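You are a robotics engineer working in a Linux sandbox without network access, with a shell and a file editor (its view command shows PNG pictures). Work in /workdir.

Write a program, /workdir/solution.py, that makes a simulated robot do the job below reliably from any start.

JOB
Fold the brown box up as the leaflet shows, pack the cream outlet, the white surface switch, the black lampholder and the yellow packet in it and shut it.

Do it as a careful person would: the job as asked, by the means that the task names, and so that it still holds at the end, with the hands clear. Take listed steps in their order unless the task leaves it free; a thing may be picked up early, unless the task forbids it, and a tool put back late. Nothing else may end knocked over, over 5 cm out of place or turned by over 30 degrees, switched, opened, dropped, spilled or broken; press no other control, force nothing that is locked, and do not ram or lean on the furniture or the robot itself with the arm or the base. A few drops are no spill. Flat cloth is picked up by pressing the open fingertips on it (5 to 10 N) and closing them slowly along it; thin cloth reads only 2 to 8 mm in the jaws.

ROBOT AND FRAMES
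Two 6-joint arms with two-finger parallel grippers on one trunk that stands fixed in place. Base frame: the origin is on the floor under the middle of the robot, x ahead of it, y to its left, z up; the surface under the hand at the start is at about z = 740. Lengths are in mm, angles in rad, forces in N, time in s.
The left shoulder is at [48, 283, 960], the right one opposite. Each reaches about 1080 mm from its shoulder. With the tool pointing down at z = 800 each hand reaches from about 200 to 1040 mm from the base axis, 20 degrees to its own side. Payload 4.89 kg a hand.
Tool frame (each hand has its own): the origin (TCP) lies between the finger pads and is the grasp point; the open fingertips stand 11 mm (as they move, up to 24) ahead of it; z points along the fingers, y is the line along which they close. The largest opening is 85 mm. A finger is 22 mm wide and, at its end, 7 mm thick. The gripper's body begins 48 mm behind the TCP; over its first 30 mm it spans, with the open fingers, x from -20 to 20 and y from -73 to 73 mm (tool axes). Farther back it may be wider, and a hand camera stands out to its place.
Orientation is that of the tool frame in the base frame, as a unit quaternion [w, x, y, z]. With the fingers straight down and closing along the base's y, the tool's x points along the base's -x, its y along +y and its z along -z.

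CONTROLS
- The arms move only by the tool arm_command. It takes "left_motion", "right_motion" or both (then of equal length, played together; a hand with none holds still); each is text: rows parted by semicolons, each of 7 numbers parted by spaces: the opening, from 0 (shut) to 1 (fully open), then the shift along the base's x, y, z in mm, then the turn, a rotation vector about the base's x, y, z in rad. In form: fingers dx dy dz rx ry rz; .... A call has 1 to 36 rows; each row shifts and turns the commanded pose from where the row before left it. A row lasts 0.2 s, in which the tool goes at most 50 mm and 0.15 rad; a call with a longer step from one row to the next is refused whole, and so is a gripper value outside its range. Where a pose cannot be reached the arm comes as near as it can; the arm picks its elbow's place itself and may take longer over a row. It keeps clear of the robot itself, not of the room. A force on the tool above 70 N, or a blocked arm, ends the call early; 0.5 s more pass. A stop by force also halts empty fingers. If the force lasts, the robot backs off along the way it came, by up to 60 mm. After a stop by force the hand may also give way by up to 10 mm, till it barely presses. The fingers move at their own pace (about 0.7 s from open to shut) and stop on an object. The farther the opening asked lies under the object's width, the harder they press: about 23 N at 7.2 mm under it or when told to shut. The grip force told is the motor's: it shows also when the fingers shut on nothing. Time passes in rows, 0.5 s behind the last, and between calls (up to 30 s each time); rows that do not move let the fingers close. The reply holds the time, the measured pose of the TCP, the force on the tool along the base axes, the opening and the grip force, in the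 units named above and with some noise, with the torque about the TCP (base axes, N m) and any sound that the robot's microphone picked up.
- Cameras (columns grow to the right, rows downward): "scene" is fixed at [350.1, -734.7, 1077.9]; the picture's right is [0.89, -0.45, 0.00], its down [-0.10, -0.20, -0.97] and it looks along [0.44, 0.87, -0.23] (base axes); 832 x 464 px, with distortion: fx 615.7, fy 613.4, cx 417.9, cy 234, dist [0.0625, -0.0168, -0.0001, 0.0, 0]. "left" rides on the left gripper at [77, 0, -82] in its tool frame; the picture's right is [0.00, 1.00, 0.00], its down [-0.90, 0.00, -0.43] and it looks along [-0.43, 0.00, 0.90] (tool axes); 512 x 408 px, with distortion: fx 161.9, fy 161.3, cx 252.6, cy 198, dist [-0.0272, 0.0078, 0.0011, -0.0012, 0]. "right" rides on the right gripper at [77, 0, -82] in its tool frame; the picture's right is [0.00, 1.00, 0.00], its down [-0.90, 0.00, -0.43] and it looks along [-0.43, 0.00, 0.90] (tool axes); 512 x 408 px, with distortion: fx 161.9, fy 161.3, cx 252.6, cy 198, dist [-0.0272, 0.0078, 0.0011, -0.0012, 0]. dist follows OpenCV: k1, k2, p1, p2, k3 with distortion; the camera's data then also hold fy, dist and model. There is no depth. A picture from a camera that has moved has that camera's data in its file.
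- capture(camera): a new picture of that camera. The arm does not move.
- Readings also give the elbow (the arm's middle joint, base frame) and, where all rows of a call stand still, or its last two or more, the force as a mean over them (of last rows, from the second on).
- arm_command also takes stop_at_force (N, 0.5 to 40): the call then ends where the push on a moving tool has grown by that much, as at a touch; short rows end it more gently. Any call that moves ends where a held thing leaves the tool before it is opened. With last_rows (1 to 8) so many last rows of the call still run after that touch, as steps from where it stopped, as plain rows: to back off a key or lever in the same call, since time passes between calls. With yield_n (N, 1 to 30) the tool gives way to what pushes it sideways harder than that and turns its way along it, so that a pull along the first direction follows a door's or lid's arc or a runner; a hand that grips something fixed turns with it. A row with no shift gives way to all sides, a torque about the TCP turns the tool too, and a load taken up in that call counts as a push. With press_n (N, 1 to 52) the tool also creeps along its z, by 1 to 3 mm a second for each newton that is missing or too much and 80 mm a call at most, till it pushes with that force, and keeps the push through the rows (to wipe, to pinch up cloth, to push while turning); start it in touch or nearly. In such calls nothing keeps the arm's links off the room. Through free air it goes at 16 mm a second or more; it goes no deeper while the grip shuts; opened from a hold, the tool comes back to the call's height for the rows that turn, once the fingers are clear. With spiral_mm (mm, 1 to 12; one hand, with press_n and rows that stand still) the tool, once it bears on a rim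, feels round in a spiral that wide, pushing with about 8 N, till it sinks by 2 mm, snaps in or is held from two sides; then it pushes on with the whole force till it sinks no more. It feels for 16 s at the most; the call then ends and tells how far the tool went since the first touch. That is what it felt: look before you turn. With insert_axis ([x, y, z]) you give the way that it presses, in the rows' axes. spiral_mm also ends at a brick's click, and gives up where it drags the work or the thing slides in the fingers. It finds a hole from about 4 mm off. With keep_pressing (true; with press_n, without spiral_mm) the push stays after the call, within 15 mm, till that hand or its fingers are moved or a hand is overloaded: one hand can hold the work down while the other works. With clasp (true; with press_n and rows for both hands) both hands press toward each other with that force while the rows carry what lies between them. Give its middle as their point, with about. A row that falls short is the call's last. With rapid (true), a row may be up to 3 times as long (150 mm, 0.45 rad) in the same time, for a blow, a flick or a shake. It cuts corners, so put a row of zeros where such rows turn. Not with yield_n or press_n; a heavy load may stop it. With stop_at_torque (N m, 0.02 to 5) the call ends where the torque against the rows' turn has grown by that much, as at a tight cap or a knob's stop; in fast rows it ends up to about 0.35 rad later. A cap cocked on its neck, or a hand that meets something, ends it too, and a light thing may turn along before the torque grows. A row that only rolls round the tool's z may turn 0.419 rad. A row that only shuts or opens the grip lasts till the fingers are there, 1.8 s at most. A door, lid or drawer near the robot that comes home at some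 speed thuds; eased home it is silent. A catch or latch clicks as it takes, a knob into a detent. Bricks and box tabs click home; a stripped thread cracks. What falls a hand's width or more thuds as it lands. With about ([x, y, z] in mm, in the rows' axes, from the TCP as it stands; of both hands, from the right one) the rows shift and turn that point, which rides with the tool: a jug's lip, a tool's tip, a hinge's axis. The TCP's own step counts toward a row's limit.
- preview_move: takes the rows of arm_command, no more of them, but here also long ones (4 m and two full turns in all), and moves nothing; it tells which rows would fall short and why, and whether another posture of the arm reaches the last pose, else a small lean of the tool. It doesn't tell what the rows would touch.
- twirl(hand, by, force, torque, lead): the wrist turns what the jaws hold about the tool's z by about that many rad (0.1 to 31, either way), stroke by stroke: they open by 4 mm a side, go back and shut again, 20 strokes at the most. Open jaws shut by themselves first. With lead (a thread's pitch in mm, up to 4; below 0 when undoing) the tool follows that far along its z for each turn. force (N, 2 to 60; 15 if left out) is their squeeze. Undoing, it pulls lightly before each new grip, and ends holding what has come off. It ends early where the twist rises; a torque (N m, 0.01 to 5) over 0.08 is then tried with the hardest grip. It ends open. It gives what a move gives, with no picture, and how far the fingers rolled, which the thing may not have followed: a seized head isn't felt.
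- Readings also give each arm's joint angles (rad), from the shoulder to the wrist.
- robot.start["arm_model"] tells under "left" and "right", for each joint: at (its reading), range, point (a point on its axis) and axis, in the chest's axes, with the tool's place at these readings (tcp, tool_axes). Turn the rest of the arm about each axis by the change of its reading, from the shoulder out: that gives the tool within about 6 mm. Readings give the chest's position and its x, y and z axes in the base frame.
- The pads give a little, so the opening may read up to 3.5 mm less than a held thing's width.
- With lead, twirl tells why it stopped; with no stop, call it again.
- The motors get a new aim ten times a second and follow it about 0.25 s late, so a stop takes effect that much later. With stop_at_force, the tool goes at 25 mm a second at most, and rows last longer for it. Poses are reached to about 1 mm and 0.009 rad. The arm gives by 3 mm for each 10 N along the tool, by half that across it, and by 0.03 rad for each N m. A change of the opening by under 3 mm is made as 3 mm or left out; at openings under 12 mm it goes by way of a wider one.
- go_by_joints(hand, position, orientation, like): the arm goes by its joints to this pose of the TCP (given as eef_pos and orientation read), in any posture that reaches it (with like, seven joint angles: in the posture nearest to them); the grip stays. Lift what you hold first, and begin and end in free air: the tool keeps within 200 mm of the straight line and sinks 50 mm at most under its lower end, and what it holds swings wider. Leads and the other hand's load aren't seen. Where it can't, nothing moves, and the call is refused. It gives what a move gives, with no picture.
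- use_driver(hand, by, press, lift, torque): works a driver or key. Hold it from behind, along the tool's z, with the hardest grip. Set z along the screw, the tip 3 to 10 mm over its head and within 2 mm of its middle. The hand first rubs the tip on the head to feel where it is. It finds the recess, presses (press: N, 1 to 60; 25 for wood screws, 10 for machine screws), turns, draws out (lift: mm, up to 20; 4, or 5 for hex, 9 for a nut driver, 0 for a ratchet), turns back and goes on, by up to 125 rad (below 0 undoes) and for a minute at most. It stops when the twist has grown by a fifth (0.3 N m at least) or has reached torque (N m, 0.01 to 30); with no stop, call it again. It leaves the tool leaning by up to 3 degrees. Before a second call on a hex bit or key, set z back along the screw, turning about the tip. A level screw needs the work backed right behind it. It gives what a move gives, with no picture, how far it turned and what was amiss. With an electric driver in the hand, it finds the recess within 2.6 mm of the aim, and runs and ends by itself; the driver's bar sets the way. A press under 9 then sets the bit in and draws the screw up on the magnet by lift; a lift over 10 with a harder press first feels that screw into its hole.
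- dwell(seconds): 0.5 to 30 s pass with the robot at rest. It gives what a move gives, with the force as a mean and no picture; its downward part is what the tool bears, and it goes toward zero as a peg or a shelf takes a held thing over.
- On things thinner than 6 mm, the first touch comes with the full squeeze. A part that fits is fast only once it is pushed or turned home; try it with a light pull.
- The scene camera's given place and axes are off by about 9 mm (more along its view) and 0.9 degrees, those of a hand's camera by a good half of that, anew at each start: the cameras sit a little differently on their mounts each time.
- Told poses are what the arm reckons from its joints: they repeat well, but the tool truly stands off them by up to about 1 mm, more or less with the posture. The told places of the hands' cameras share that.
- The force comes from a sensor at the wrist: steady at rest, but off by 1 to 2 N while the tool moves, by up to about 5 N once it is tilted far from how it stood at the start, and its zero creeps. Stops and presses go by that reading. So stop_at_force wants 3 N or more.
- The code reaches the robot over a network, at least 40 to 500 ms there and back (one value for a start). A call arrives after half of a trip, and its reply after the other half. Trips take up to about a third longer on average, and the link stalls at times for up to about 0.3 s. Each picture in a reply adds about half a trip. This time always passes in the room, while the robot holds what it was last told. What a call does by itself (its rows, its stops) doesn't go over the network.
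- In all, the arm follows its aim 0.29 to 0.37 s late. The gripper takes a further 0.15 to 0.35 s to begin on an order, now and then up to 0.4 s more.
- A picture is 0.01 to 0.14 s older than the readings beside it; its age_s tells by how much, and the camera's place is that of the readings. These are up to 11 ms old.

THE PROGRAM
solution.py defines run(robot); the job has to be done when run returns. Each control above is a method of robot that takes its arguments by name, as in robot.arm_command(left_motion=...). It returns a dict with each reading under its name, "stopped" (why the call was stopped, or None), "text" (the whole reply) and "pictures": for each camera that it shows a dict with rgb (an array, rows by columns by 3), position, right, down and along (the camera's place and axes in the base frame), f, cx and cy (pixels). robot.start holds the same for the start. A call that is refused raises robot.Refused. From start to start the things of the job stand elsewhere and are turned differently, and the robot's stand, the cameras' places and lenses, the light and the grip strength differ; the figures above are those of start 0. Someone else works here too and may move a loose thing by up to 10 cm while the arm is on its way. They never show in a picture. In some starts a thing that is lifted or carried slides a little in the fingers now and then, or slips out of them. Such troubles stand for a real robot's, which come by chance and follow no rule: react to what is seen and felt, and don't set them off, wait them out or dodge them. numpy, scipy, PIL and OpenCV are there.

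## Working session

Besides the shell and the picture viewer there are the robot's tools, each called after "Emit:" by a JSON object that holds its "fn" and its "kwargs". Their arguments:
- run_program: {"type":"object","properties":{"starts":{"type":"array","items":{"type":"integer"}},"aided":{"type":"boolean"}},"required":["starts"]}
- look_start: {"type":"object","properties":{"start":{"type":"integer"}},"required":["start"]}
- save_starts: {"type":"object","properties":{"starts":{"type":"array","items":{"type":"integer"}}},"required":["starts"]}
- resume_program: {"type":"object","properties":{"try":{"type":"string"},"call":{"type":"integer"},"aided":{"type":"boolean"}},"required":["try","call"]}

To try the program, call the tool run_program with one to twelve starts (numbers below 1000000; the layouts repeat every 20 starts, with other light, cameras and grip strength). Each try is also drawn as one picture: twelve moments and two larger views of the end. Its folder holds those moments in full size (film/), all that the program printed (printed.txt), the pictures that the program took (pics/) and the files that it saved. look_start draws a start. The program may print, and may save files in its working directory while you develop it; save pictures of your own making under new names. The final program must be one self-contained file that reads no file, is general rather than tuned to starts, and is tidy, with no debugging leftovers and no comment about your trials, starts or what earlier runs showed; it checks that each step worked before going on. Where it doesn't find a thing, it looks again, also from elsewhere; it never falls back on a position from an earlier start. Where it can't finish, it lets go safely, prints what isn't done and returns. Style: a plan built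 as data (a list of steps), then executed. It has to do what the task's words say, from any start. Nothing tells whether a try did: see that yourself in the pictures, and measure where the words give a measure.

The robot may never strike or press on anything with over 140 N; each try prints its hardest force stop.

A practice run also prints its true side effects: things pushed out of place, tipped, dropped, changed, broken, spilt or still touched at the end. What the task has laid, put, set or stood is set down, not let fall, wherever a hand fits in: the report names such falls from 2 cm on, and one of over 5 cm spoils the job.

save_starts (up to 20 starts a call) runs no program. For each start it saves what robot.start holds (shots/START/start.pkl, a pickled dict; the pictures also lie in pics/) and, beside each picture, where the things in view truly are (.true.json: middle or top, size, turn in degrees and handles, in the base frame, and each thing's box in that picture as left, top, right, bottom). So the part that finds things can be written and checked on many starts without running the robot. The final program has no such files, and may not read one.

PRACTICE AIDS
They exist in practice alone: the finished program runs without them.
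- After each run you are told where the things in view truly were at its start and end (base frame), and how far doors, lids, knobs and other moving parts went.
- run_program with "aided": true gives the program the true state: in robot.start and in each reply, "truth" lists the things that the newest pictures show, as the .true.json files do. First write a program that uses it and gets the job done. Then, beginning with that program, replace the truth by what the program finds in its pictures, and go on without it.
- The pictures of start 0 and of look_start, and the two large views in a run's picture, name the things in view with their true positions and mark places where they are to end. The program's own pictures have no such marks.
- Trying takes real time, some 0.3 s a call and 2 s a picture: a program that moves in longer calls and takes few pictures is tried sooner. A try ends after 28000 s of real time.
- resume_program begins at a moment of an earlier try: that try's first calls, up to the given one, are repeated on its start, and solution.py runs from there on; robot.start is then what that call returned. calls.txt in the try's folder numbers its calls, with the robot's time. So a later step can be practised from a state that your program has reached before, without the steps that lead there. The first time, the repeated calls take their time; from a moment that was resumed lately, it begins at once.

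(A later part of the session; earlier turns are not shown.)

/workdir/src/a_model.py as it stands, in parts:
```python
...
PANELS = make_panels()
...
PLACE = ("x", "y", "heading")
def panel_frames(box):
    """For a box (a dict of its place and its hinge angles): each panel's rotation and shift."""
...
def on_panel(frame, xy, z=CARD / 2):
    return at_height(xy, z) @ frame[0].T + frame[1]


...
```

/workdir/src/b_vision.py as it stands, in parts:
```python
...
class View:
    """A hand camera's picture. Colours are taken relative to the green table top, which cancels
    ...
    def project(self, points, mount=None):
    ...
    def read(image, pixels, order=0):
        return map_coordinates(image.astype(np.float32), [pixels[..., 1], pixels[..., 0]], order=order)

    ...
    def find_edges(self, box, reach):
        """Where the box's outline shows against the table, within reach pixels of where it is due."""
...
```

```bash
cd /workdir && cat dev/lib0.py | cut -c1-220
```

```text
import numpy as np, time, json, pickle
from scipy.spatial.transform import Rotation as Rot, Slerp
np.set_printoptions(precision=1, suppress=True, linewidth=200)
def quat2R(q): return Rot.from_quat([q[1],q[2],q[3],q[0]]).as_matrix()
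def rot(axis,deg):
    a=np.array(axis,float); return Rot.from_rotvec(a/np.linalg.norm(a)*np.radians(deg)).as_matrix()
rx=lambda d:rot([1,0,0],d); ry=lambda d:rot([0,1,0],d); rz=lambda d:rot([0,0,1],d)
sin=lambda a:np.sin(np.radians(a)); cos=lambda a:np.cos(np.radians(a))
DOWN=np.diag([-1.,1.,-1.]); Z=np.array([0,0,1.])
H=('left','right'); SG={'left':1,'right':-1}; OTHER={'left':'right','right':'left'}
OUT={'left':rz(-90)@DOWN,'right':rz(90)@DOWN}
def tipz(w): return float(np.interp(w,[0,13,26,42,51,68,85],[24,24.3,23.8,22.2,20.7,16.8,10.9]))
SH={'front wall':'F','wall top':'T','inner wall':'I','left side':'Ls','right side':'Rs','left front ear':'Lf','right front ear':'Rf','left back ear':'Lb','right back ear':'Rb','back wall':'B','lid':'lid','left lid wing':
class Bot:
    def __init__(s,robot):
        s.r=robot; s.last=robot.start; s.T={}
        s.w={h:(0 if s.last[h+'_grip_width']<1 else min(85,s.last[h+'_grip_width'])) for h in H}
        s.c={}; s.sync(); s.o=np.array([719,238.8,740.]); s.B=rz(-8.36); s.note(s.last)
    def note(s,r):
        s.fresh={t['name']:t for t in r.get('truth',[])}; s.T.update(s.fresh)
    def sync(s,hs=H):
        for h in hs: s.c[h]=(s.p(h),s.R(h))
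    def p(s,h): return np.array(s.last[h+'_eef_pos'],float)
    def R(s,h): return quat2R(s.last[h+'_orientation'])
    def f(s,h): return s.B.T@np.array(s.last[h+'_ft_force'],float)
    def tip(s,h): return s.B.T@(s.p(h)+s.R(h)[:,2]*tipz(s.w[h])-s.o)
    def pose(s,tip,R,w=0):
        Rw=s.B@R; return (s.o+s.B@np.array(tip,float)-Rw[:,2]*tipz(w),Rw,w)
    def here(s,h,d=(0,0,0),w=None): return (s.c[h][0]+s.B@np.array(d,float),s.c[h][1],s.w[h] if w is None else w)
    def go(s,h,way,**kw): return s.move(**{h:way},**kw)
    def move(s,left=None,right=None,step=45,turn=0.14,hold=0,**kw):
        P={h:(w if isinstance(w,list) else [w]) for h,w in zip(H,(left,right)) if w is not None}
        m=max(len(w) for w in P.values()); rows={h:[] for h in P}
        for i in range(m):
            D={}; n=1
            for h,w in P.items():
                p,R,g=w[min(i,len(w)-1)]; p0,R0=s.c[h]
                D[h]=(p-p0,Rot.from_matrix(R@R0.T).as_rotvec(),g); s.c[h]=(p,R); s.w[h]=g
                n=int(max(n,np.ceil(np.linalg.norm(D[h][0])/step),np.ceil(np.linalg.norm(D[h][1])/turn)))
            for h,(d,rv,g) in D.items(): rows[h]+=[' '.join('%.5f'%v for v in [g/85,*(d/n),*(rv/n)])]*n
        for h in P: rows[h]+=['%.5f 0 0 0 0 0 0'%(s.w[h]/85)]*hold
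        N=len(rows[h])
        for k in range(0,N,36):
            s.last=s.r.arm_command(**{h+'_motion':';'.join(rows[h][k:k+36]) for h in P},**kw); s.note(s.last)
            for l in s.last['text'].split('\n'):
                if not l.startswith(('stops so','time_s','left_','right_','chest','left joints','right joints','stopped')): print('  >',l[:200])
            if s.last['stopped']:
                if 'as was asked' not in s.last['stopped'] and 'left the tool' not in s.last['stopped']: print('STOP',s.last['stopped'][:200])
                s.sync(P); break
        if 'press_n' in kw: s.sync(P)
        for h in P:
            if np.linalg.norm(s.f(h))<2 and np.linalg.norm(s.p(h)-s.c[h][0])>1.3: s.sync([h])
        return s.last
    def dwell(s,t=0.5):
        s.last=s.r.dwell(seconds=t); s.note(s.last)
        for l in s.last['text'].split('\n'):
            if 'sound' in l: print('  >',l[:200])
    def cap(s,c,name=None):
        r=s.r.capture(camera=c); s.note(r)
        if name: pickle.dump(r,open(name+'.pkl','wb'))
        return r
    def ang(s): return ' '.join('%s=%.0f'%(v,s.fresh['brown box '+n]['now']) for n,v in SH.items() if v in getattr(s,'show',SH.values()) and abs(s.fresh.get('brown box '+n,{}).get('now',0))>1.5)
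    def box(s): t=s.T['brown box']; return '%s y%.0f t%s'%(np.round(s.B.T@(np.array(t['centre'])-s.o)),t['yaw']+90-np.degrees(np.arctan2(s.B[1,0],s.B[0,0])),t['tilt'])
    def say(s,h,tag=''): print(tag,'%.0fs'%s.last['time_s'],h[0],np.round(s.tip(h)),s.f(h),'w%.0f'%s.last[h+'_grip_width'],s.ang(),s.box())
PIV={'front wall':(-81.7,0),'back wall':(81.5,0),'left side':(0,91.4),'right side':(0,-91.4)}
def locate(b,say=False):
    T=b.fresh if 'brown box' in b.fresh else b.T
    t=T['brown box']; A=[np.radians(t['yaw']+90)]; C=[t['centre'][:2]]
    for n,s in (('front wall',1),('back wall',-1)):
        if 'brown box '+n in T: a=T['brown box '+n]['axis']; A.append(np.arctan2(-s*a[0],s*a[1]))
    a=np.angle(np.mean(np.exp(1j*np.array([x for x in A if abs(np.angle(np.exp(1j*(x-A[0]))))<0.03])))); B=rz(np.degrees(a))
    for n,p in PIV.items():
        if 'brown box '+n in T: C.append(np.array(T['brown box '+n]['pivot'][:2])-B[:2,:2]@p)
    b.o=np.array([*np.mean(C,0),740.]); b.B=B
    if say: print('box',b.o[:2],'%.1f'%np.degrees(a))
def hold(b,h,xy,R,n=35,w=60):
    b.go(h,b.pose([*xy,12],R,w))
    b.go(h,b.pose([*xy,-5],R,w),step=2,stop_at_force=5)
    b.go(h,b.here(h),hold=5,press_n=n,keep_pressing=True); locate(b)
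def up(b,h,z=90):
    for i in range(3):
        b.sync([h]); b.go(h,b.here(h,[0,0,z-b.tip(h)[2]]))
        if abs(b.tip(h)[2]-z)<15: break
def slide(b,h,at,xy,heading):
    b.go(h,[b.pose([*at,90],DOWN,85),b.pose([*at,10],DOWN,85)])
    b.go(h,b.pose([*at,-5],DOWN,85),step=2,stop_at_force=5)
    b.go(h,b.here(h),hold=3,press_n=10); z=b.tip(h)[2]
    b.o=np.array([*xy,740]); b.B=rz(heading)
    b.go(h,b.pose([*at,z],DOWN,85),step=10,turn=0.03,press_n=10); up(b,h); locate(b,True)
def lift(b,h,hinge,out,L,R,half=11,upto=50):
    hinge=np.array([*hinge,0.]); out=np.array([*out,0.])
    b.go(h,b.pose(hinge+out*(L+half+9)+Z*8,R))
    b.go(h,b.pose(hinge+out*(L+half+9)-Z*5,R),step=2,stop_at_force=4); z=b.tip(h)[2]
    b.go(h,b.pose(hinge+out*(L+half-8)+Z*z,R),step=1,stop_at_force=4)
    e=(b.tip(h)-hinge)@out
    P=lambda a,d,dz=0:b.pose(hinge+out*(e-d-L*(1-cos(a)))+Z*(z+dz+L*sin(a)),R)
    b.go(h,[P(a,d) for a,d in [(0,5.5),(0,5.5),(4,5.5),(8,5.5),(14,5.5),(19,5.5),(22,5.5),(22,-5),(1,-4),(1,0)]],step=5)
    b.go(h,[P(a,d,-5) for a,d in [(7,4),(14,4.5),(20,4),(30,3),(40,2),(upto,1)]],step=5)
    if 0: print('lift z%.1f e%.1f'%(z,e-L-half),b.f(h))
def arc(b,hinge,out,L,R,a0,a1,half=11,r=35):
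    hinge=np.array([*hinge,0.]); out=np.array([*out,0.]); W=[]
    for a in np.linspace(a0,a1,int(abs(a1-a0)/10)+2):
        s,c=sin(a),cos(a)
        W.append(b.pose(hinge+out*((L if a<90 else r)*c+half+1.3*s)+Z*max(1,min(L*s-10,r*s+1)),R))
    return W
def swap(b,holder,xy,wxy,WR=None,HR=None,w=60,ww=0):
    W=OTHER[holder]; HR=OUT[holder] if HR is None else HR; WR=OUT[W] if WR is None else WR
    for h in H:
        if b.tip(h)[2]<80: up(b,h)
    locate(b)
    b.move(**{holder:b.pose([*xy,90],HR,w),W:b.pose([*wxy,90],WR,ww)})
    hold(b,holder,xy,HR,w=w)
def side(b,h,a=136):
    s=SG[h]; R=OUT[h]
    lift(b,h,[0,91.4*s],[0,s],48.9,R); b.cap(h)
    b.go(h,arc(b,[0,91.4*s],[0,s],48.9,R,50,a)); b.dwell(12); b.say(h,'side')
    b.go(h,arc(b,[0,91.4*s],[0,s],48.9,R,a,60)); b.say(h); up(b,h)
def ear(b,h,e,w=18):
    s=SG[h]; P=lambda x,y,z=9,w=50:b.pose([e*x,s*y,z],DOWN,w)
    b.go(h,[P(122,155,90),P(122,155)])
    b.go(h,[P(122,118),P(114,100)],step=12); b.say(h)
    b.go(h,[P(100,88),P(85,84.5)],step=12); b.say(h)
    b.go(h,[P(56,84.5)],step=12); b.say(h)
    b.go(h,P(56,84.5,w=w),hold=4); b.dwell(2); b.say(h,'ear')
    b.go(h,P(56,84.5),hold=4); b.go(h,P(75,84.5,90),step=20); b.say(h)
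def lift2(b,h,hinge,out,L,R,half=11,d=5,a1=26,a2=55,drop=10):
    hinge=np.array([*hinge,0.]); out=np.array([*out,0.])
    b.go(h,[b.pose(hinge+out*(L+half+10)+Z*30,R),b.pose(hinge+out*(L+half+10)+Z*8,R)])
    b.go(h,b.pose(hinge+out*(L+half+10)-Z*2,R),step=2,stop_at_force=4); z=b.tip(h)[2]
    b.go(h,b.pose(hinge+out*(L+half-8)+Z*z,R),step=1,stop_at_force=4)
    e=(b.tip(h)-hinge)@out
    P=lambda a,d,dz=0:b.pose(hinge+out*(e-d-L*(1-cos(a)))+Z*(z+dz+L*sin(a)),R)
    b.go(h,[P(0,d),P(0,d)]+[P(a,d) for a in np.linspace(0,a1,6)[1:]],step=5); b.say(h,'stage1')
    b.go(h,[P(a1,-4-L*(1-cos(a1))),P(1,-4),P(1,0)],step=10); b.say(h,'rest')
    a0=np.degrees(drop/L)
    b.go(h,[P(a0,d,-drop)]+[P(a,d,-drop) for a in np.linspace(a0,a2,8)],step=5); b.say(h,'stage2')
def lift1(b,h,hinge,out,L,R,half=11,d=4,a2=65):
    hinge=np.array([*hinge,0.]); out=np.array([*out,0.])
    b.go(h,[b.pose(hinge+out*(L+half+10)+Z*30,R),b.pose(hinge+out*(L+half+10)+Z*8,R)])
    b.go(h,b.pose(hinge+out*(L+half+10)-Z*5,R),step=2,stop_at_force=4); z=b.tip(h)[2]
    b.go(h,b.pose(hinge+out*(L+half-8)+Z*z,R),step=1,stop_at_force=4)
    e=(b.tip(h)-hinge)@out
    P=lambda a,d:b.pose(hinge+out*(e-L+(L-d)*cos(a))+Z*(z+(L-d)*sin(a)),R)
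    b.go(h,[P(0,d),P(0,d)]+[P(a,d) for a in np.linspace(0,30,6)[1:]],step=5); b.say(h,'stage1')
    b.go(h,[P(a,d) for a in np.linspace(30,a2,6)[1:]],step=8); b.say(h,'stage2')
    return e-L
def nudge(b,h):
    s=SG[h]
    b.go(h,[b.pose([0,s*125,90],OUT[h]),b.pose([0,s*125,35],OUT[h])]); b.go(h,b.pose([0,s*101,35],OUT[h]),step=8,hold=2); b.say(h,'nudge')
    b.go(h,b.pose([0,s*125,35],OUT[h]),step=8); b.say(h); up(b,h)
BASE={'left':np.array([60,420.]),'right':np.array([60,-420.])}
def lp(b,h,tip,R,w=0):
    t=b.o+b.B@np.array(tip,float); Rw=b.B@R; u=t[:2]-Rw[:2,2]*266-BASE[h]; d=np.linalg.norm(u); u/=d
    if d>880: Rw=rot([u[1],-u[0],0],np.degrees(np.arcsin((d-880)/266)))@Rw
    return (t-Rw[:,2]*tipz(w),Rw,w)
def hold2(b,h,xy,R=None,n=35,w=60):
    if R is None:
        u=b.B.T@np.r_[(b.o+b.B@np.r_[xy,0])[:2]-BASE[h],0]; R=rz(np.degrees(np.arctan2(u[1],u[0])))@DOWN
    b.go(h,[lp(b,h,[*xy,90],R,w),lp(b,h,[*xy,12],R,w)])
    b.go(h,lp(b,h,[*xy,-5],R,w),step=2,stop_at_force=5)
    b.go(h,b.here(h),hold=5,press_n=n,keep_pressing=True,insert_axis=[0,0,-1]); locate(b)
def arc2(b,h,hinge,out,L,R,a0,a1,half=11,r=30):
    hinge=np.array([*hinge,0.]); out=np.array([*out,0.]); W=[]
    for a in np.linspace(a0,a1,int(abs(a1-a0)/10)+2):
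        s,c=sin(a),cos(a)
        W.append(lp(b,h,hinge+out*((L if a<90 else r)*c+half+1.35*s)+Z*max(1,min(L*s-10,r*s+1.35*(1-c)) if a<90 else r*s+1.35*(1-c)),R))
    return W
def flapfold(b,h,hinge,out,L,R,peak,wait=10):
    lift(b,h,hinge,out,L,R); b.cap(h)
    b.go(h,arc2(b,h,hinge,out,L,R,50,peak)); b.dwell(wait)
    b.go(h,arc2(b,h,hinge,out,L,R,peak,55)); b.say(h); b.go(h,lp(b,h,[*b.tip(h)[:2],90],R))
QUIET=True
def raise_back(b):
    h='left'
    b.go('left',lp(b,'left',[260,87.5,100],ry(20)@DOWN,30))
    hold2(b,'right',(0,-45),OUT['right'],w=50)
    G=lambda a,w,back=0,y=87.5:b.pose(np.array([81.5,y,1.35])+ry(-a)@(np.array([130,0,16])+ry(20)@Z*back),ry(20-a)@DOWN,w)
    b.go(h,[G(0,44,50,92),G(0,44,0,92)]); b.go(h,G(0,0),hold=5)
    b.go(h,[G(x,0) for x in np.linspace(0,90,19)[1:]],turn=0.06); b.dwell(10)
    b.go(h,[G(x,0) for x in np.linspace(90,56,7)[1:]],turn=0.06); b.go(h,G(56,44,0,92),hold=5); b.go(h,G(56,44,60,92)); b.go(h,b.pose([130,170,230],DOWN,44)); up(b,'right'); b.cap('scene'); b.say(h,'raised')
def close1(b,upto=155):
    h='left'; y=55; R=DOWN
    b.go(h,lp(b,h,[290,y+60,220],R)); HR=ry(-15)@DOWN
    b.go('right',b.pose([-80,-45,100],HR,50)); b.go('right',b.pose([-80,-45,62],HR,50))
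    b.go('right',b.pose([-80,-45,45],HR,50),step=2,stop_at_force=5)
    b.go('right',b.here('right'),hold=5,press_n=20,keep_pressing=True,insert_axis=[0,0,-1])
    P=lambda a:lp(b,h,[81.5+202*cos(a)+12,y,202*sin(a)-20],R)
    b.go(h,lp(b,h,[290,y,100],R)); b.go(h,[P(a) for a in range(40,86,5)],step=10)
    b.go(h,[PL(b,a) for a in range(90,126,5)],step=10)
    for a in range(135,upto+1,10): b.go(h,[PL(b,a-5),PL(b,a)],step=6); b.cap('scene'); b.say(h)
def PL(b,a,r=130,y=55): return b.pose([81.5+r*cos(a)+11+1.35*sin(a),y,50.65+r*sin(a)-1.35*cos(a)],DOWN)
def close2(b):
    h='left'
    b.sync(); b.go('right',b.here('right',[-10,-10,25])); b.sync(); b.go('right',b.pose([-150,-150,120],DOWN))
    b.go(h,[PL(b,a) for a in (162,167,172,176)],step=5); b.dwell(1); b.say(h,'176')
    b.go(h,PL(b,180)); b.go(h,b.here(h),hold=5,press_n=8); b.dwell(10); b.cap('scene'); b.say(h,'pressed')
    b.sync()
    for dz in (10,10,20,20):
        b.go(h,b.here(h,[0,0,dz]),step=2); b.dwell(1); b.cap('scene'); b.say(h)
    b.dwell(20); b.say(h)
```

```bash
cd /workdir && sed -n '/^\[4\]/,$p' runs/041_start16/trace.txt | cut -c1-170 | head -75; echo ------; sed -n '/^\[4\]/,$p' runs/041_start2/trace.txt | cut -c1-170 | sed -n 20,70p
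```

```text
[4] call 275 614s margin -109
276 618s  r(0,-281,230.0 r0 l0,-0 w0) f[0,0,0]  
277 620s  l(0,0,130.1 r0 l-0,-0 w85) f[-1,1,0]  
278 621s  l(-0,0,65.1 r0 l-0,0 w85) f[-1,1,0]  
279 624s stop_at_force l(0,-0,12.2 r0 l-0,0 w85) f[-1,1,1]  
280 626s stop_at_force l(0,-0,2.9 r0 l-0,0 w85) f[0,1,2]  STOP
281 628s press_n insert_axis l(0,0,2.6 r0 l-0,0 w86) f[-2,1,9]  
282 632s press_n l(-0,0,-0.1 r-0 l0,-0 w88) f[-3,1,7]  
283 633s  l(-0,0,96.9 r-0 l-0,-0 w85) f[0,2,0]  STOP
284 634s  l(-0,1,130.2 r-1 l0,-0 w85) f[-1,2,0]  
285 635s  l(40,-0,170.0 r-0 l0,-0 w85) f[-1,2,0]  
  286 at [593.  273.6  -6.4] moved [-17.    5.4  -2. ] err [-0.   0.6 -0.2]  c0.000 0s
287 637s  l(57,120,170.0 r2 l0,-0 w85) f[-1,1,0] r(-93,-295,230.0 r7 l0,-0 w0) f[0,0,0]  
288 639s  l(20,120,129.2 r0 l0,-0 w0) f[-1,1,0] r(20,-120,129.4 r-0 l0,0 w0) f[0,0,0]  
289 644s  l(-203,120,129.2 r-0 l-0,0 w0) f[0,1,0] r(45,-120,129.8 r135 l0,0 w30) f[0,0,0]  
290 646s  l(-205,30,130.3 r0 l-0,-0 w0) f[0,2,0] r(44,-30,130.2 r135 l-2,-2 w30) f[0,0,0]  
291 647s  r(45,-30,64.2 r135 l-0,-1 w30) f[0,0,1]  
292 650s stop_at_force r(46,-30,12.8 r135 l-0,0 w30) f[0,0,1]  
293 652s stop_at_force r(45,-30,2.9 r135 l-0,0 w30) f[0,0,2]  STOP
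294 654s press_n insert_axis keep_pressing r(46,-29,2.0 r135 l-0,0 w32) f[-4,-7,35]  
  296 at [592.8 273.4  -6.3] moved [-0.2 -0.2  0.2] err [-0.2  0.4 -0. ] Rb74/88 c0.000 0s
297 656s  l(-203,30,64.9 r-0 l-0,-0 w0) f[-1,2,0]  
298 660s stop_at_force l(-203,30,8.3 r-0 l-0,0 w0) f[0,1,0]  
299 661s stop_at_force l(-203,31,0.0 r-0 l-0,0 w0) f[-2,1,6]  STOP
300 663s stop_at_force l(-201,30,-0.1 r-0 l-0,0 w0) f[-1,1,2]  STOP
301 670s  l(-97,30,79.4 r0 l0,-0 w0) f[-1,1,0]  
302 673s  l(-60,30,70.6 r0 l0,-0 w0) f[-1,1,0]  
303 678s seconds l(-60,30,70.1 r0 l0,-0 w0) f[-1,1,0] r(47,-28,2.3 r135 l-0,0 w32) f[-3,-4,35]  
304 681s  l(-161,30,100.4 r0 l0,-0 w0) f[0,0,1]  
305 685s  l(-151,31,107.7 r-90 l-20,-0 w42) f[0,0,0]  
306 686s  l(-151,29,62.0 r-90 l-20,0 w42) f[0,1,0]  
307 693s  l(-64,29,20.3 r-90 l0,0 w42) f[0,1,0]  
308 695s  l(-68,30,20.0 r-90 l-0,0 w32) f[0,1,0]  
309 696s  l(-69,30,13.8 r-90 l-0,0 w32) f[0,1,0]  
310 698s  l(-69,30,7.0 r-90 l-0,0 w29) f[-1,0,0]  
311 700s  l(-72,30,7.1 r-90 l-0,0 w24) f[-1,1,-1]  
312 702s  l(-75,29,6.8 r-90 l-0,0 w18) f[1,1,0]  
313 704s  l(-78,29,7.2 r-90 l-0,0 w12) f[0,1,0]  
314 706s  l(-81,30,7.4 r-90 l-0,0 w6) f[0,1,0] Lf88 
315 708s  l(-79,29,6.9 r-90 l-0,0 w22) f[0,1,0]  
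316 709s  l(-79,31,75.2 r-90 l0,0 w22) f[0,1,0]  
317 711s  l(-77,29,74.7 r-90 l-0,-0 w0) f[-1,1,0]  
318 712s stop_at_force l(-77,30,62.2 r-90 l0,0 w0) f[0,0,0]  
319 715s stop_at_force l(-77,29,46.3 r-90 l0,0 w0) f[-1,-1,3] Ls82 
320 716s  l(-77,31,129.0 r-90 l0,0 w0) f[0,1,0] Ls80 
321 717s  r(45,-30,80.1 r135 l-1,-2 w30) f[0,0,0]  STOP
322 718s  r(47,-29,129.6 r135 l-2,-2 w30) f[0,1,0]  
323 720s  l(-77,119,128.2 r-90 l0,0 w0) f[0,0,0] r(47,-120,129.7 r135 l-2,-3 w30) f[0,0,0]  
324 726s  l(20,121,130.7 r0 l0,0 w0) f[0,1,0] r(19,-120,129.9 r-0 l-0,0 w0) f[0,0,0]  
  326 at [594.  274.7  -6.2] moved [1.2 1.3 0.1] err [-0.  -0.1  0. ] Rs80/80 Ls81/80 Lf92/87 F2/1 T-10 I9 c0.000 1s
327 728s  l(20,120,129.5 r-0 l-0,-0 w0) f[0,1,1] r(20,-120,130.0 r-0 l0,0 w0) f[0,0,0]  
328 733s  l(-203,120,129.6 r0 l-0,0 w0) f[0,1,0] r(45,-121,129.4 r135 l0,0 w30) f[0,0,0]  
329 735s  l(-204,30,130.8 r0 l0,0 w0) f[0,1,-1] r(45,-30,130.5 r135 l-2,-3 w30) f[0,0,0]  
330 736s  r(45,-30,64.6 r135 l-0,-0 w30) f[-1,0,1]  
331 739s stop_at_force r(45,-30,12.8 r135 l0,-0 w30) f[0,0,1]  
332 741s stop_at_force r(45,-30,3.2 r135 l0,-0 w30) f[0,0,1]  STOP
333 743s press_n insert_axis keep_pressing r(46,-29,2.0 r135 l0,-0 w32) f[-5,-3,36]  
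  335 at [593.9 275.   -6. ] moved [-0.2  0.3  0.2] err [-0.4  0.2  0.2] Lf92/87 Rb61/88 I25/0 c0.000 0s
336 745s  l(-204,30,64.1 r0 l0,0 w0) f[0,1,0]  
337 748s stop_at_force l(-204,30,8.5 r0 l0,0 w0) f[0,1,0]  
338 750s stop_at_force l(-203,31,0.0 r0 l0,0 w0) f[0,1,2]  STOP
339 753s stop_at_force l(-198,30,0.1 r0 l0,0 w0) f[-2,0,0]  STOP
340 760s  l(-94,30,78.4 r0 l0,0 w0) f[-1,1,0] F3 T26 
341 763s  l(-57,30,69.7 r0 l0,0 w0) f[-1,0,0]  
342 768s seconds l(-57,30,69.7 r0 l0,0 w0) f[-1,1,0] r(47,-29,2.4 r135 l-0,-0 w32) f[-4,-3,35]  
343 771s  l(-160,30,100.5 r0 l0,0 w0) f[0,1,0]  
344 775s  l(-150,30,107.2 r-90 l-20,-0 w42) f[0,1,0]  
345 776s  l(-151,30,62.5 r-90 l-20,1 w42) f[0,1,0]  
346 783s  l(-63,30,20.2 r-90 l0,0 w42) f[0,2,0]  
347 785s  l(-68,30,20.1 r-90 l0,0 w32) f[0,2,1]  
348 786s  l(-68,30,14.4 r-90 l0,0 w32) f[-1,1,0]  
349 788s  l(-69,31,7.4 r-90 l0,0 w29) f[0,1,0]  
350 790s  l(-72,30,6.8 r-90 l0,0 w24) f[-1,1,0]  
351 792s  l(-76,31,7.0 r-90 l-0,0 w18) f[0,1,0]  
352 793s  l(-78,30,7.3 r-90 l-0,0 w12) f[-1,1,0]  
------
233 526s press_n insert_axis keep_pressing r(46,-30,2.0 r135 l0,0 w33) f[-6,-2,34]  
  235 at [543.  154.7   2.9] moved [-0.1  0.1  0.1] err [-1.2 -0.9 -0. ] Ls74/80 Rb78/88 c0.000 0s
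236 528s  l(-204,30,64.8 r-0 l-0,0 w0) f[-1,-1,1]  
237 531s stop_at_force l(-204,30,8.5 r-0 l-0,0 w0) f[-1,-1,1]  
238 533s stop_at_force l(-204,29,-4.8 r-0 l-0,0 w0) f[-1,0,1]  
239 537s stop_at_force l(-194,29,-5.0 r-0 l-0,0 w0) f[0,0,1]  STOP
240 545s  l(-91,30,75.1 r-0 l0,-0 w0) f[-2,-2,2] F49 T74 I11 
241 548s  l(-53,30,66.0 r-0 l-0,-0 w0) f[-2,-1,4] F79 I9 Lf98 Rf100 
242 553s seconds l(-53,30,66.2 r-0 l-0,-0 w0) f[-1,0,4] r(46,-29,2.1 r134 l-0,-0 w32) f[-2,-3,33]  
243 556s  l(-161,31,101.2 r-0 l-0,-0 w0) f[0,-2,1] F43 T42 Lf92 Rf89 
244 560s  l(-150,29,107.5 r-90 l-20,0 w42) f[0,-1,1]  
245 562s  l(-150,30,61.8 r-90 l-20,-0 w42) f[0,-1,2]  
246 570s  l(-61,30,22.7 r-90 l0,0 w47) f[0,-2,6] F89 T97 I38 Ls90 Rs90 
247 572s  l(-65,30,21.7 r-90 l0,0 w34) f[1,-1,5] I55 Lf90 
248 572s  l(-66,30,18.4 r-90 l-0,-0 w32) f[0,0,4] I50 STOP
249 574s  l(-68,30,15.2 r-90 l-0,0 w32) f[2,-1,3] I54 
250 576s  l(-68,30,8.3 r-90 l0,0 w30) f[1,-2,3] I60 
251 578s  l(-68,30,7.7 r-90 l-1,0 w25) f[4,-1,0] I64 STOP
252 579s  l(-69,30,7.7 r-90 l-0,0 w26) f[10,-2,0]  
253 582s  l(-71,30,8.2 r-90 l-1,0 w20) f[13,-2,3] T84 I81 
254 584s  l(-74,30,8.3 r-90 l-1,0 w14) f[14,-2,3] T72 I102 Ls88 Rs88 
255 586s  l(-77,30,8.6 r-90 l-0,0 w9) f[13,0,3] I108 
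256 589s  l(-80,30,7.1 r-90 l0,0 w22) f[0,-1,1] T77 I102 
257 590s  l(-79,29,74.7 r-90 l0,0 w22) f[0,0,1]  
258 592s  l(-77,30,74.7 r-90 l0,0 w0) f[-1,-1,0]  
259 594s stop_at_force l(-78,30,62.8 r-90 l-0,0 w0) f[-1,-1,1]  
260 596s stop_at_force l(-77,31,52.8 r-90 l-0,0 w0) f[0,-2,2] T81 I98 STOP
  260> heard: click, click
261 598s press_n insert_axis l(-75,31,51.6 r-90 l-0,0 w0) f[-6,2,28] T88 I92 
262 599s  l(-77,30,119.1 r-90 l-0,0 w0) f[-1,-1,0]  
263 600s  l(-76,31,129.9 r-90 l-0,0 w0) f[-1,-1,0]  
264 601s  r(44,-30,81.9 r135 l-0,-0 w30) f[0,1,0]  STOP
265 602s  r(47,-28,130.6 r135 l-0,-0 w30) f[1,0,0]  
266 604s  l(-75,120,129.1 r-90 l0,0 w0) f[-1,-2,0] r(46,-120,129.8 r135 l-0,-0 w30) f[0,1,1]  
267 609s  l(20,120,131.2 r-0 l0,-0 w0) f[-1,0,1] r(19,-120,130.2 r-0 l-0,-0 w0) f[0,0,0]  
270 613s  l(20,120,250.1 r-0 l0,0 w0) f[-1,0,1]  
271 615s  r(19,-120,249.8 r0 l-0,-0 w0) f[1,0,1]  
```

```bash
cd /workdir && sed -n '/^\[2\]/,/^\[4\]/p' runs/041_start2/trace.txt | cut -c1-150 | sed -n 8,100p; grep -h -B1 -A0 "STOP" runs/041_start{0,16}/trace.txt | grep "(13[0-9]," | cut -c1-140
```

```text
129 302s stop_at_force r(0,-55,2.9 r90 l-0,0 w60) f[0,0,1]  STOP
130 304s press_n insert_axis keep_pressing r(2,-55,0.9 r90 l0,-0 w65) f[-5,-7,34]  
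  132 at [626.2 174.5   4. ] moved [ 2.3  3.3 -0.3] err [ 0.4 -0.5 -0. ] Ls71/80 c0.000 0s
133 306s  l(-135,135,69.4 r0 l-0,12 w40) f[-1,-1,1]  
134 310s stop_at_force l(-135,135,11.0 r0 l-0,12 w40) f[-1,-1,0]  
135 315s  l(-56,85,9.3 r-0 l0,0 w50) f[-2,-1,0] Lf137 
136 319s  l(-56,85,9.1 r-0 l0,0 w18) f[-1,0,0] Ls89 Lf155 
137 321s  l(-56,85,9.3 r-0 l0,0 w50) f[-1,-1,1] Ls81 Lf137 
138 324s  l(-74,85,89.5 r-0 l0,0 w50) f[-1,-1,0] Ls74 Lf88 
139 326s  l(135,135,70.0 r0 l0,12 w40) f[-1,-2,0]  
140 329s stop_at_force l(135,135,26.0 r0 l0,12 w40) f[-2,-1,0]  STOP
141 330s  l(135,135,131.1 r0 l0,12 w40) f[-2,-1,0]  
142 331s  r(-2,-58,68.3 r90 l-0,0 w60) f[0,0,0]  STOP
143 332s  r(-1,-58,130.3 r90 l-0,0 w60) f[0,0,0]  
144 335s  l(134,135,131.4 r0 l0,12 w40) f[-1,-1,0] r(-1,-120,130.0 r90 l-0,0 w59) f[0,1,0]  
145 338s  l(60,119,128.9 r0 l-0,0 w0) f[-1,-1,1] r(61,-120,129.7 r0 l-0,0 w0) f[-1,1,0]  
  147 at [625.9 175.5   3.7] moved [-0.3  1.  -0.3] err [-0.5  0.1 -0.3] Lf89/88 Lb1/1 c0.000 1s
148 340s  l(60,120,129.3 r0 l-0,0 w0) f[-1,0,1] r(62,-121,129.9 r0 l-0,0 w0) f[-1,1,0]  
149 341s  l(61,120,130.1 r-0 l-0,0 w0) f[-1,-1,1] r(60,-120,130.9 r-0 l-0,-0 w0) f[0,0,0]  
150 345s  l(-135,134,130.6 r-0 l0,12 w40) f[-1,-1,0] r(0,-120,129.4 r90 l-0,0 w60) f[0,0,0]  
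151 346s  l(-135,135,129.8 r-0 l0,12 w40) f[-1,-1,0] r(-0,-56,129.6 r90 l-0,0 w60) f[0,0,0]  
152 348s  r(-0,-55,64.3 r90 l0,-0 w60) f[0,1,0]  
153 350s stop_at_force r(-1,-55,13.1 r90 l-0,0 w60) f[0,0,0]  
154 353s stop_at_force r(-0,-55,3.0 r90 l-0,0 w61) f[-1,0,1]  STOP
155 355s press_n insert_axis keep_pressing r(1,-55,0.9 r90 l0,-0 w65) f[-5,-6,35]  
  157 at [626.4 175.2   3.9] moved [ 0.5 -0.3  0.2] err [ 0.  -0.5 -0.1]  c0.000 0s
158 357s  l(-135,135,69.6 r0 l-0,12 w40) f[-1,0,1]  
159 360s stop_at_force l(-134,135,11.0 r0 l-0,12 w40) f[-2,-1,1]  
160 366s  l(-55,86,8.8 r0 l0,0 w50) f[-2,-1,0] Lf137 
161 370s  l(-55,85,8.6 r0 l0,0 w18) f[-2,-1,0] Ls88 Lf156 
162 372s  l(-55,85,9.0 r0 l0,0 w50) f[-2,-1,0] Ls81 Lf137 
163 374s  l(-74,85,89.8 r0 l0,0 w50) f[-1,-1,0] Ls74 Lf92 
164 376s  l(135,135,70.3 r-0 l-0,12 w40) f[-1,-1,1]  
165 379s stop_at_force l(135,134,11.4 r-0 l-0,12 w40) f[-1,-1,1]  
166 385s  l(56,83,9.6 r0 l-0,-0 w50) f[0,-1,1] Ls80 Lb135 
167 389s  l(56,85,9.1 r0 l-0,-0 w17) f[-1,3,0] Ls91 Lb158 
168 391s  l(57,83,10.0 r0 l0,0 w50) f[-1,-1,1] Ls81 Lb135 
169 393s  l(75,84,90.1 r0 l0,0 w50) f[-2,0,0] Ls74 Lb89 
170 396s  l(-0,125,89.6 r-90 l-0,0 w0) f[-1,-1,0]  
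171 398s  l(0,126,35.7 r-90 l-0,0 w0) f[-1,-1,0]  
172 400s  l(0,104,36.0 r-90 l-0,-0 w0) f[0,5,1] Ls92 
173 401s  l(-0,125,35.3 r-90 l-0,0 w0) f[-1,-1,2] Ls80 
174 403s  l(0,125,130.2 r-90 l-0,0 w0) f[-1,-1,0]  
175 404s  r(-1,-55,69.1 r90 l-0,0 w59) f[0,0,-1]  STOP
176 405s  r(1,-54,130.4 r90 l-0,0 w59) f[0,0,0]  
177 407s  l(0,126,130.2 r-90 l-0,0 w0) f[-1,0,0] r(0,-120,129.5 r90 l-0,0 w59) f[0,1,0]  
178 411s  l(59,120,130.6 r-0 l-0,-0 w0) f[-1,-1,0] r(60,-120,130.1 r0 l0,-0 w0) f[0,0,0]  
  180 at [626.8 176.4   3.6] moved [ 0.3  1.2 -0.3] err [-0.4  0.3 -0.4] Lf95/92 Lb89/89 c0.000 0s
181 413s seconds l(58,119,130.7 r-0 l-0,-0 w0) f[-1,-1,0] r(60,-121,130.2 r1 l0,-0 w0) f[0,0,0]  
[3] call 181 413s margin 11
182 414s  l(60,120,130.2 r-0 l-0,-0 w0) f[-1,-1,0] r(60,-120,130.1 r-0 l-0,0 w0) f[0,0,0]  
183 417s  l(0,120,130.0 r-90 l0,-0 w60) f[-1,-1,0] r(-135,-135,130.0 r-0 l0,-12 w40) f[0,0,0]  
184 419s  l(-0,55,130.3 r-90 l0,-0 w60) f[-1,-1,1] r(-135,-135,129.8 r0 l-0,-12 w40) f[1,0,0]  
185 420s  l(-0,55,64.8 r-90 l0,0 w60) f[-1,-1,0]  
186 423s stop_at_force l(-0,55,12.4 r-90 l0,0 w60) f[-1,-1,0]  
187 425s stop_at_force l(-0,55,3.2 r-90 l0,0 w60) f[-2,-1,2]  STOP
188 428s press_n insert_axis keep_pressing l(1,55,1.1 r-90 l0,0 w65) f[-5,1,34]  
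  190 at [628.2 175.6   3.6] moved [ 1.4 -0.8  0. ] err [ 1.  -0.6 -0.4]  c0.001 0s
191 429s  r(-135,-135,70.0 r-0 l-0,-12 w40) f[0,0,0]  
192 432s stop_at_force r(-135,-136,11.1 r-0 l-0,-12 w40) f[0,0,0]  
193 438s  r(-56,-85,9.4 r0 l0,-0 w50) f[0,1,0] Rf138 
194 442s  r(-56,-85,9.2 r0 l0,-0 w18) f[0,0,0] Rs87 Rf158 
195 444s  r(-56,-85,9.8 r0 l0,-0 w50) f[0,0,0] Rs80 Rf137 
196 447s  r(-74,-84,89.9 r0 l0,-0 w50) f[0,0,0] Rs73 Rf89 
197 449s  r(136,-135,70.2 r-0 l0,-12 w40) f[0,0,0]  
198 452s stop_at_force r(136,-135,11.4 r-0 l-0,-12 w40) f[0,0,0]  
199 458s  r(56,-84,9.7 r-0 l-0,0 w50) f[1,1,0] Rs79 Rb136 
200 462s  r(56,-84,9.3 r-0 l-0,0 w19) f[0,0,0] Rs88 Rb156 
201 463s  r(56,-84,9.7 r-0 l-0,0 w50) f[0,1,1] Rs80 Rb136 
202 465s  r(75,-84,90.3 r-0 l-0,0 w50) f[0,0,0] Rs73 Rb88 
203 469s  r(-0,-125,90.3 r90 l-0,0 w0) f[0,1,0]  
204 470s  r(0,-125,35.0 r90 l0,0 w0) f[-1,0,1]  
205 472s  r(1,-102,35.3 r90 l0,0 w0) f[0,-5,1] Rs92 
206 473s  r(-0,-124,35.3 r90 l0,-0 w0) f[0,0,0] Rs79 
207 475s  r(-0,-125,129.8 r90 l0,0 w0) f[0,1,-1]  
208 476s  l(-1,56,61.8 r-90 l0,0 w60) f[-1,-1,0]  STOP
209 477s  l(-0,55,130.6 r-90 l0,0 w60) f[-1,-1,0]  
210 479s  l(-0,120,130.6 r-90 l0,0 w60) f[-1,-2,0] r(-1,-125,130.2 r90 l0,0 w0) f[0,1,0]  
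211 483s  l(60,121,130.4 r-0 l0,0 w0) f[-1,-1,1] r(60,-120,129.7 r-0 l0,0 w0) f[0,1,0]  
  213 at [628.  175.7   3.7] moved [-0.3  0.2  0.1] err [ 0.1 -0.1 -0.3] Rf91/89 Rb89/88 c0.000 1s
214 485s seconds l(61,120,130.4 r-0 l0,0 w0) f[-1,-1,0] r(60,-121,129.7 r-0 l0,0 w0) f[0,1,0]  
[4] call 214 485s margin -21
116 254s  l(135,135,70.4 r0 l0,12 w40) f[0,0,0]  
117 257s stop_at_force l(136,135,25.6 r0 l0,12 w40) f[2,1,1] Ls72 STOP
118 259s  l(135,135,130.2 r0 l0,12 w40) f[0,0,-1]  
141 306s  l(135,135,69.9 r-0 l-0,11 w40) f[0,0,0]  
142 309s stop_at_force l(136,135,26.2 r0 l-0,12 w40) f[2,1,1] Ls70 STOP
143 311s  l(135,135,130.3 r-0 l-0,11 w40) f[0,0,0]  
165 359s  l(135,135,70.1 r-0 l-0,12 w40) f[0,0,0]  
166 362s stop_at_force l(136,135,25.7 r-0 l-0,12 w40) f[2,1,1]  STOP
167 364s  l(135,134,130.7 r-0 l-0,12 w40) f[0,0,0]  
223 486s  r(134,-135,70.0 r-0 l0,-12 w40) f[-1,0,0]  
224 489s stop_at_force r(135,-135,26.3 r-0 l0,-12 w40) f[1,0,1] Rs72 STOP
225 491s  r(134,-135,130.0 r-0 l0,-12 w40) f[0,0,-1]  
199 454s  l(135,135,70.6 r-0 l0,12 w40) f[-1,1,0]  
200 457s stop_at_force l(136,136,24.9 r-0 l-0,12 w40) f[2,2,2] Ls71 STOP
201 458s  l(135,135,130.1 r-0 l0,12 w40) f[0,2,-1]  
```

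```bash
cd /workdir && cat > dev/look.py <<'EOF'
"""look.py FILE.pkl [true]: re-runs locate on a saved look and draws it"""
import sys,pickle,glob
exec(''.join(open(f).read() for f in sorted(glob.glob('/workdir/src/*.py'))))
np.set_printoptions(precision=1, suppress=True, linewidth=200)
def load(f):
    r=pickle.load(open(f,'rb')); r['V']=[View(h,p,m.copy()) for h,p,m in r['views']]; return r
def draw(V,box,name,scale=2):
    ims=[]
    for v in V:
        im=cv2.resize(v.picture['rgb'],None,fx=scale,fy=scale,interpolation=cv2.INTER_CUBIC)[...,::-1].copy()
        fr=panel_frames(box)
        for n,p in PANELS.items():
            o=np.linspace(p.outline,np.roll(p.outline,-1,0),6,endpoint=False,axis=1).reshape(-1,2)
            cv2.polylines(im,[np.int32((v.project(on_panel(fr[n],o))+.5)*scale)],True,(255,255,255),1,cv2.LINE_AA)
        for n,r in v.find_edges(box,4).items():
            for q in r: cv2.circle(im,tuple(np.int32((q[3:5]+.5)*scale)),2,(0,0,255),-1)
        ims.append(im)
    cv2.imwrite(name,np.hstack(ims) if len(ims)<3 else np.vstack([np.hstack(ims[:2]),np.hstack(ims[2:4])]))
def truebox(r):
    b=dict(r['box']); b.update(r['angles']); b.update(zip(PLACE,r['place'])); return b
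if __name__=='__main__':
    r=load(sys.argv[1]); print(r['hinges'],{k:round(v) for k,v in r['box'].items()}); print(r['place'],r['angles'])
    b=truebox(r); draw(r['V'],b,sys.argv[2])
EOF
python dev/look.py runs/041_start0/look0263.pkl /tmp/a.png; python dev/look.py runs/041_start9/look0100.pkl /tmp/b.png;  python dev/look.py runs/041_start2/look0269.pkl /tmp/c.png
```

```text
['right front ear', 'right back ear'] {'x': 598, 'y': 243, 'heading': -7, 'right side': 76, 'left side': 81, 'left front ear': 94, 'left back ear': 88, 'right front ear': 85, 'right back ear': 85}
[596.1 243.   -7.7] {'left side': 80.8, 'right side': 80.4, 'left front ear': 94.1, 'right front ear': 92.4, 'left back ear': 87.2, 'right back ear': 88.2, 'back wall': 0.1, 'lid': -0.1, 'left wing': 0.0, 'right wing': 0.1}
['left side'] {'x': 686, 'y': 152, 'heading': -30, 'right side': 80, 'left side': 81}
[687.7 153.2 -29.2] {'left side': 0.0, 'right side': 78.6, 'left front ear': 0.0, 'right front ear': 0.0, 'left back ear': 0.0, 'right back ear': 0.0, 'back wall': 0.0, 'lid': -0.0, 'left wing': -0.0, 'right wing': 0.0}
['front wall', 'wall top', 'inner wall', 'left side', 'right side'] {'x': 543, 'y': 155, 'heading': 3, 'right side': 89, 'left side': 89, 'left front ear': 91, 'left back ear': 85, 'right front ear': 86, 'right back ear': 78, 'front wall': 90, 'wall top': 90, 'inner wall': 90}
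[545.2 157.2   2.9] {'front wall': 89.4, 'wall top': 88.2, 'inner wall': 91.0, 'left side': 89.1, 'right side': 89.1, 'left front ear': 89.6, 'right front ear': 89.6, 'left back ear': 88.4, 'right back ear': 87.8, 'back wall': 0.0}
```

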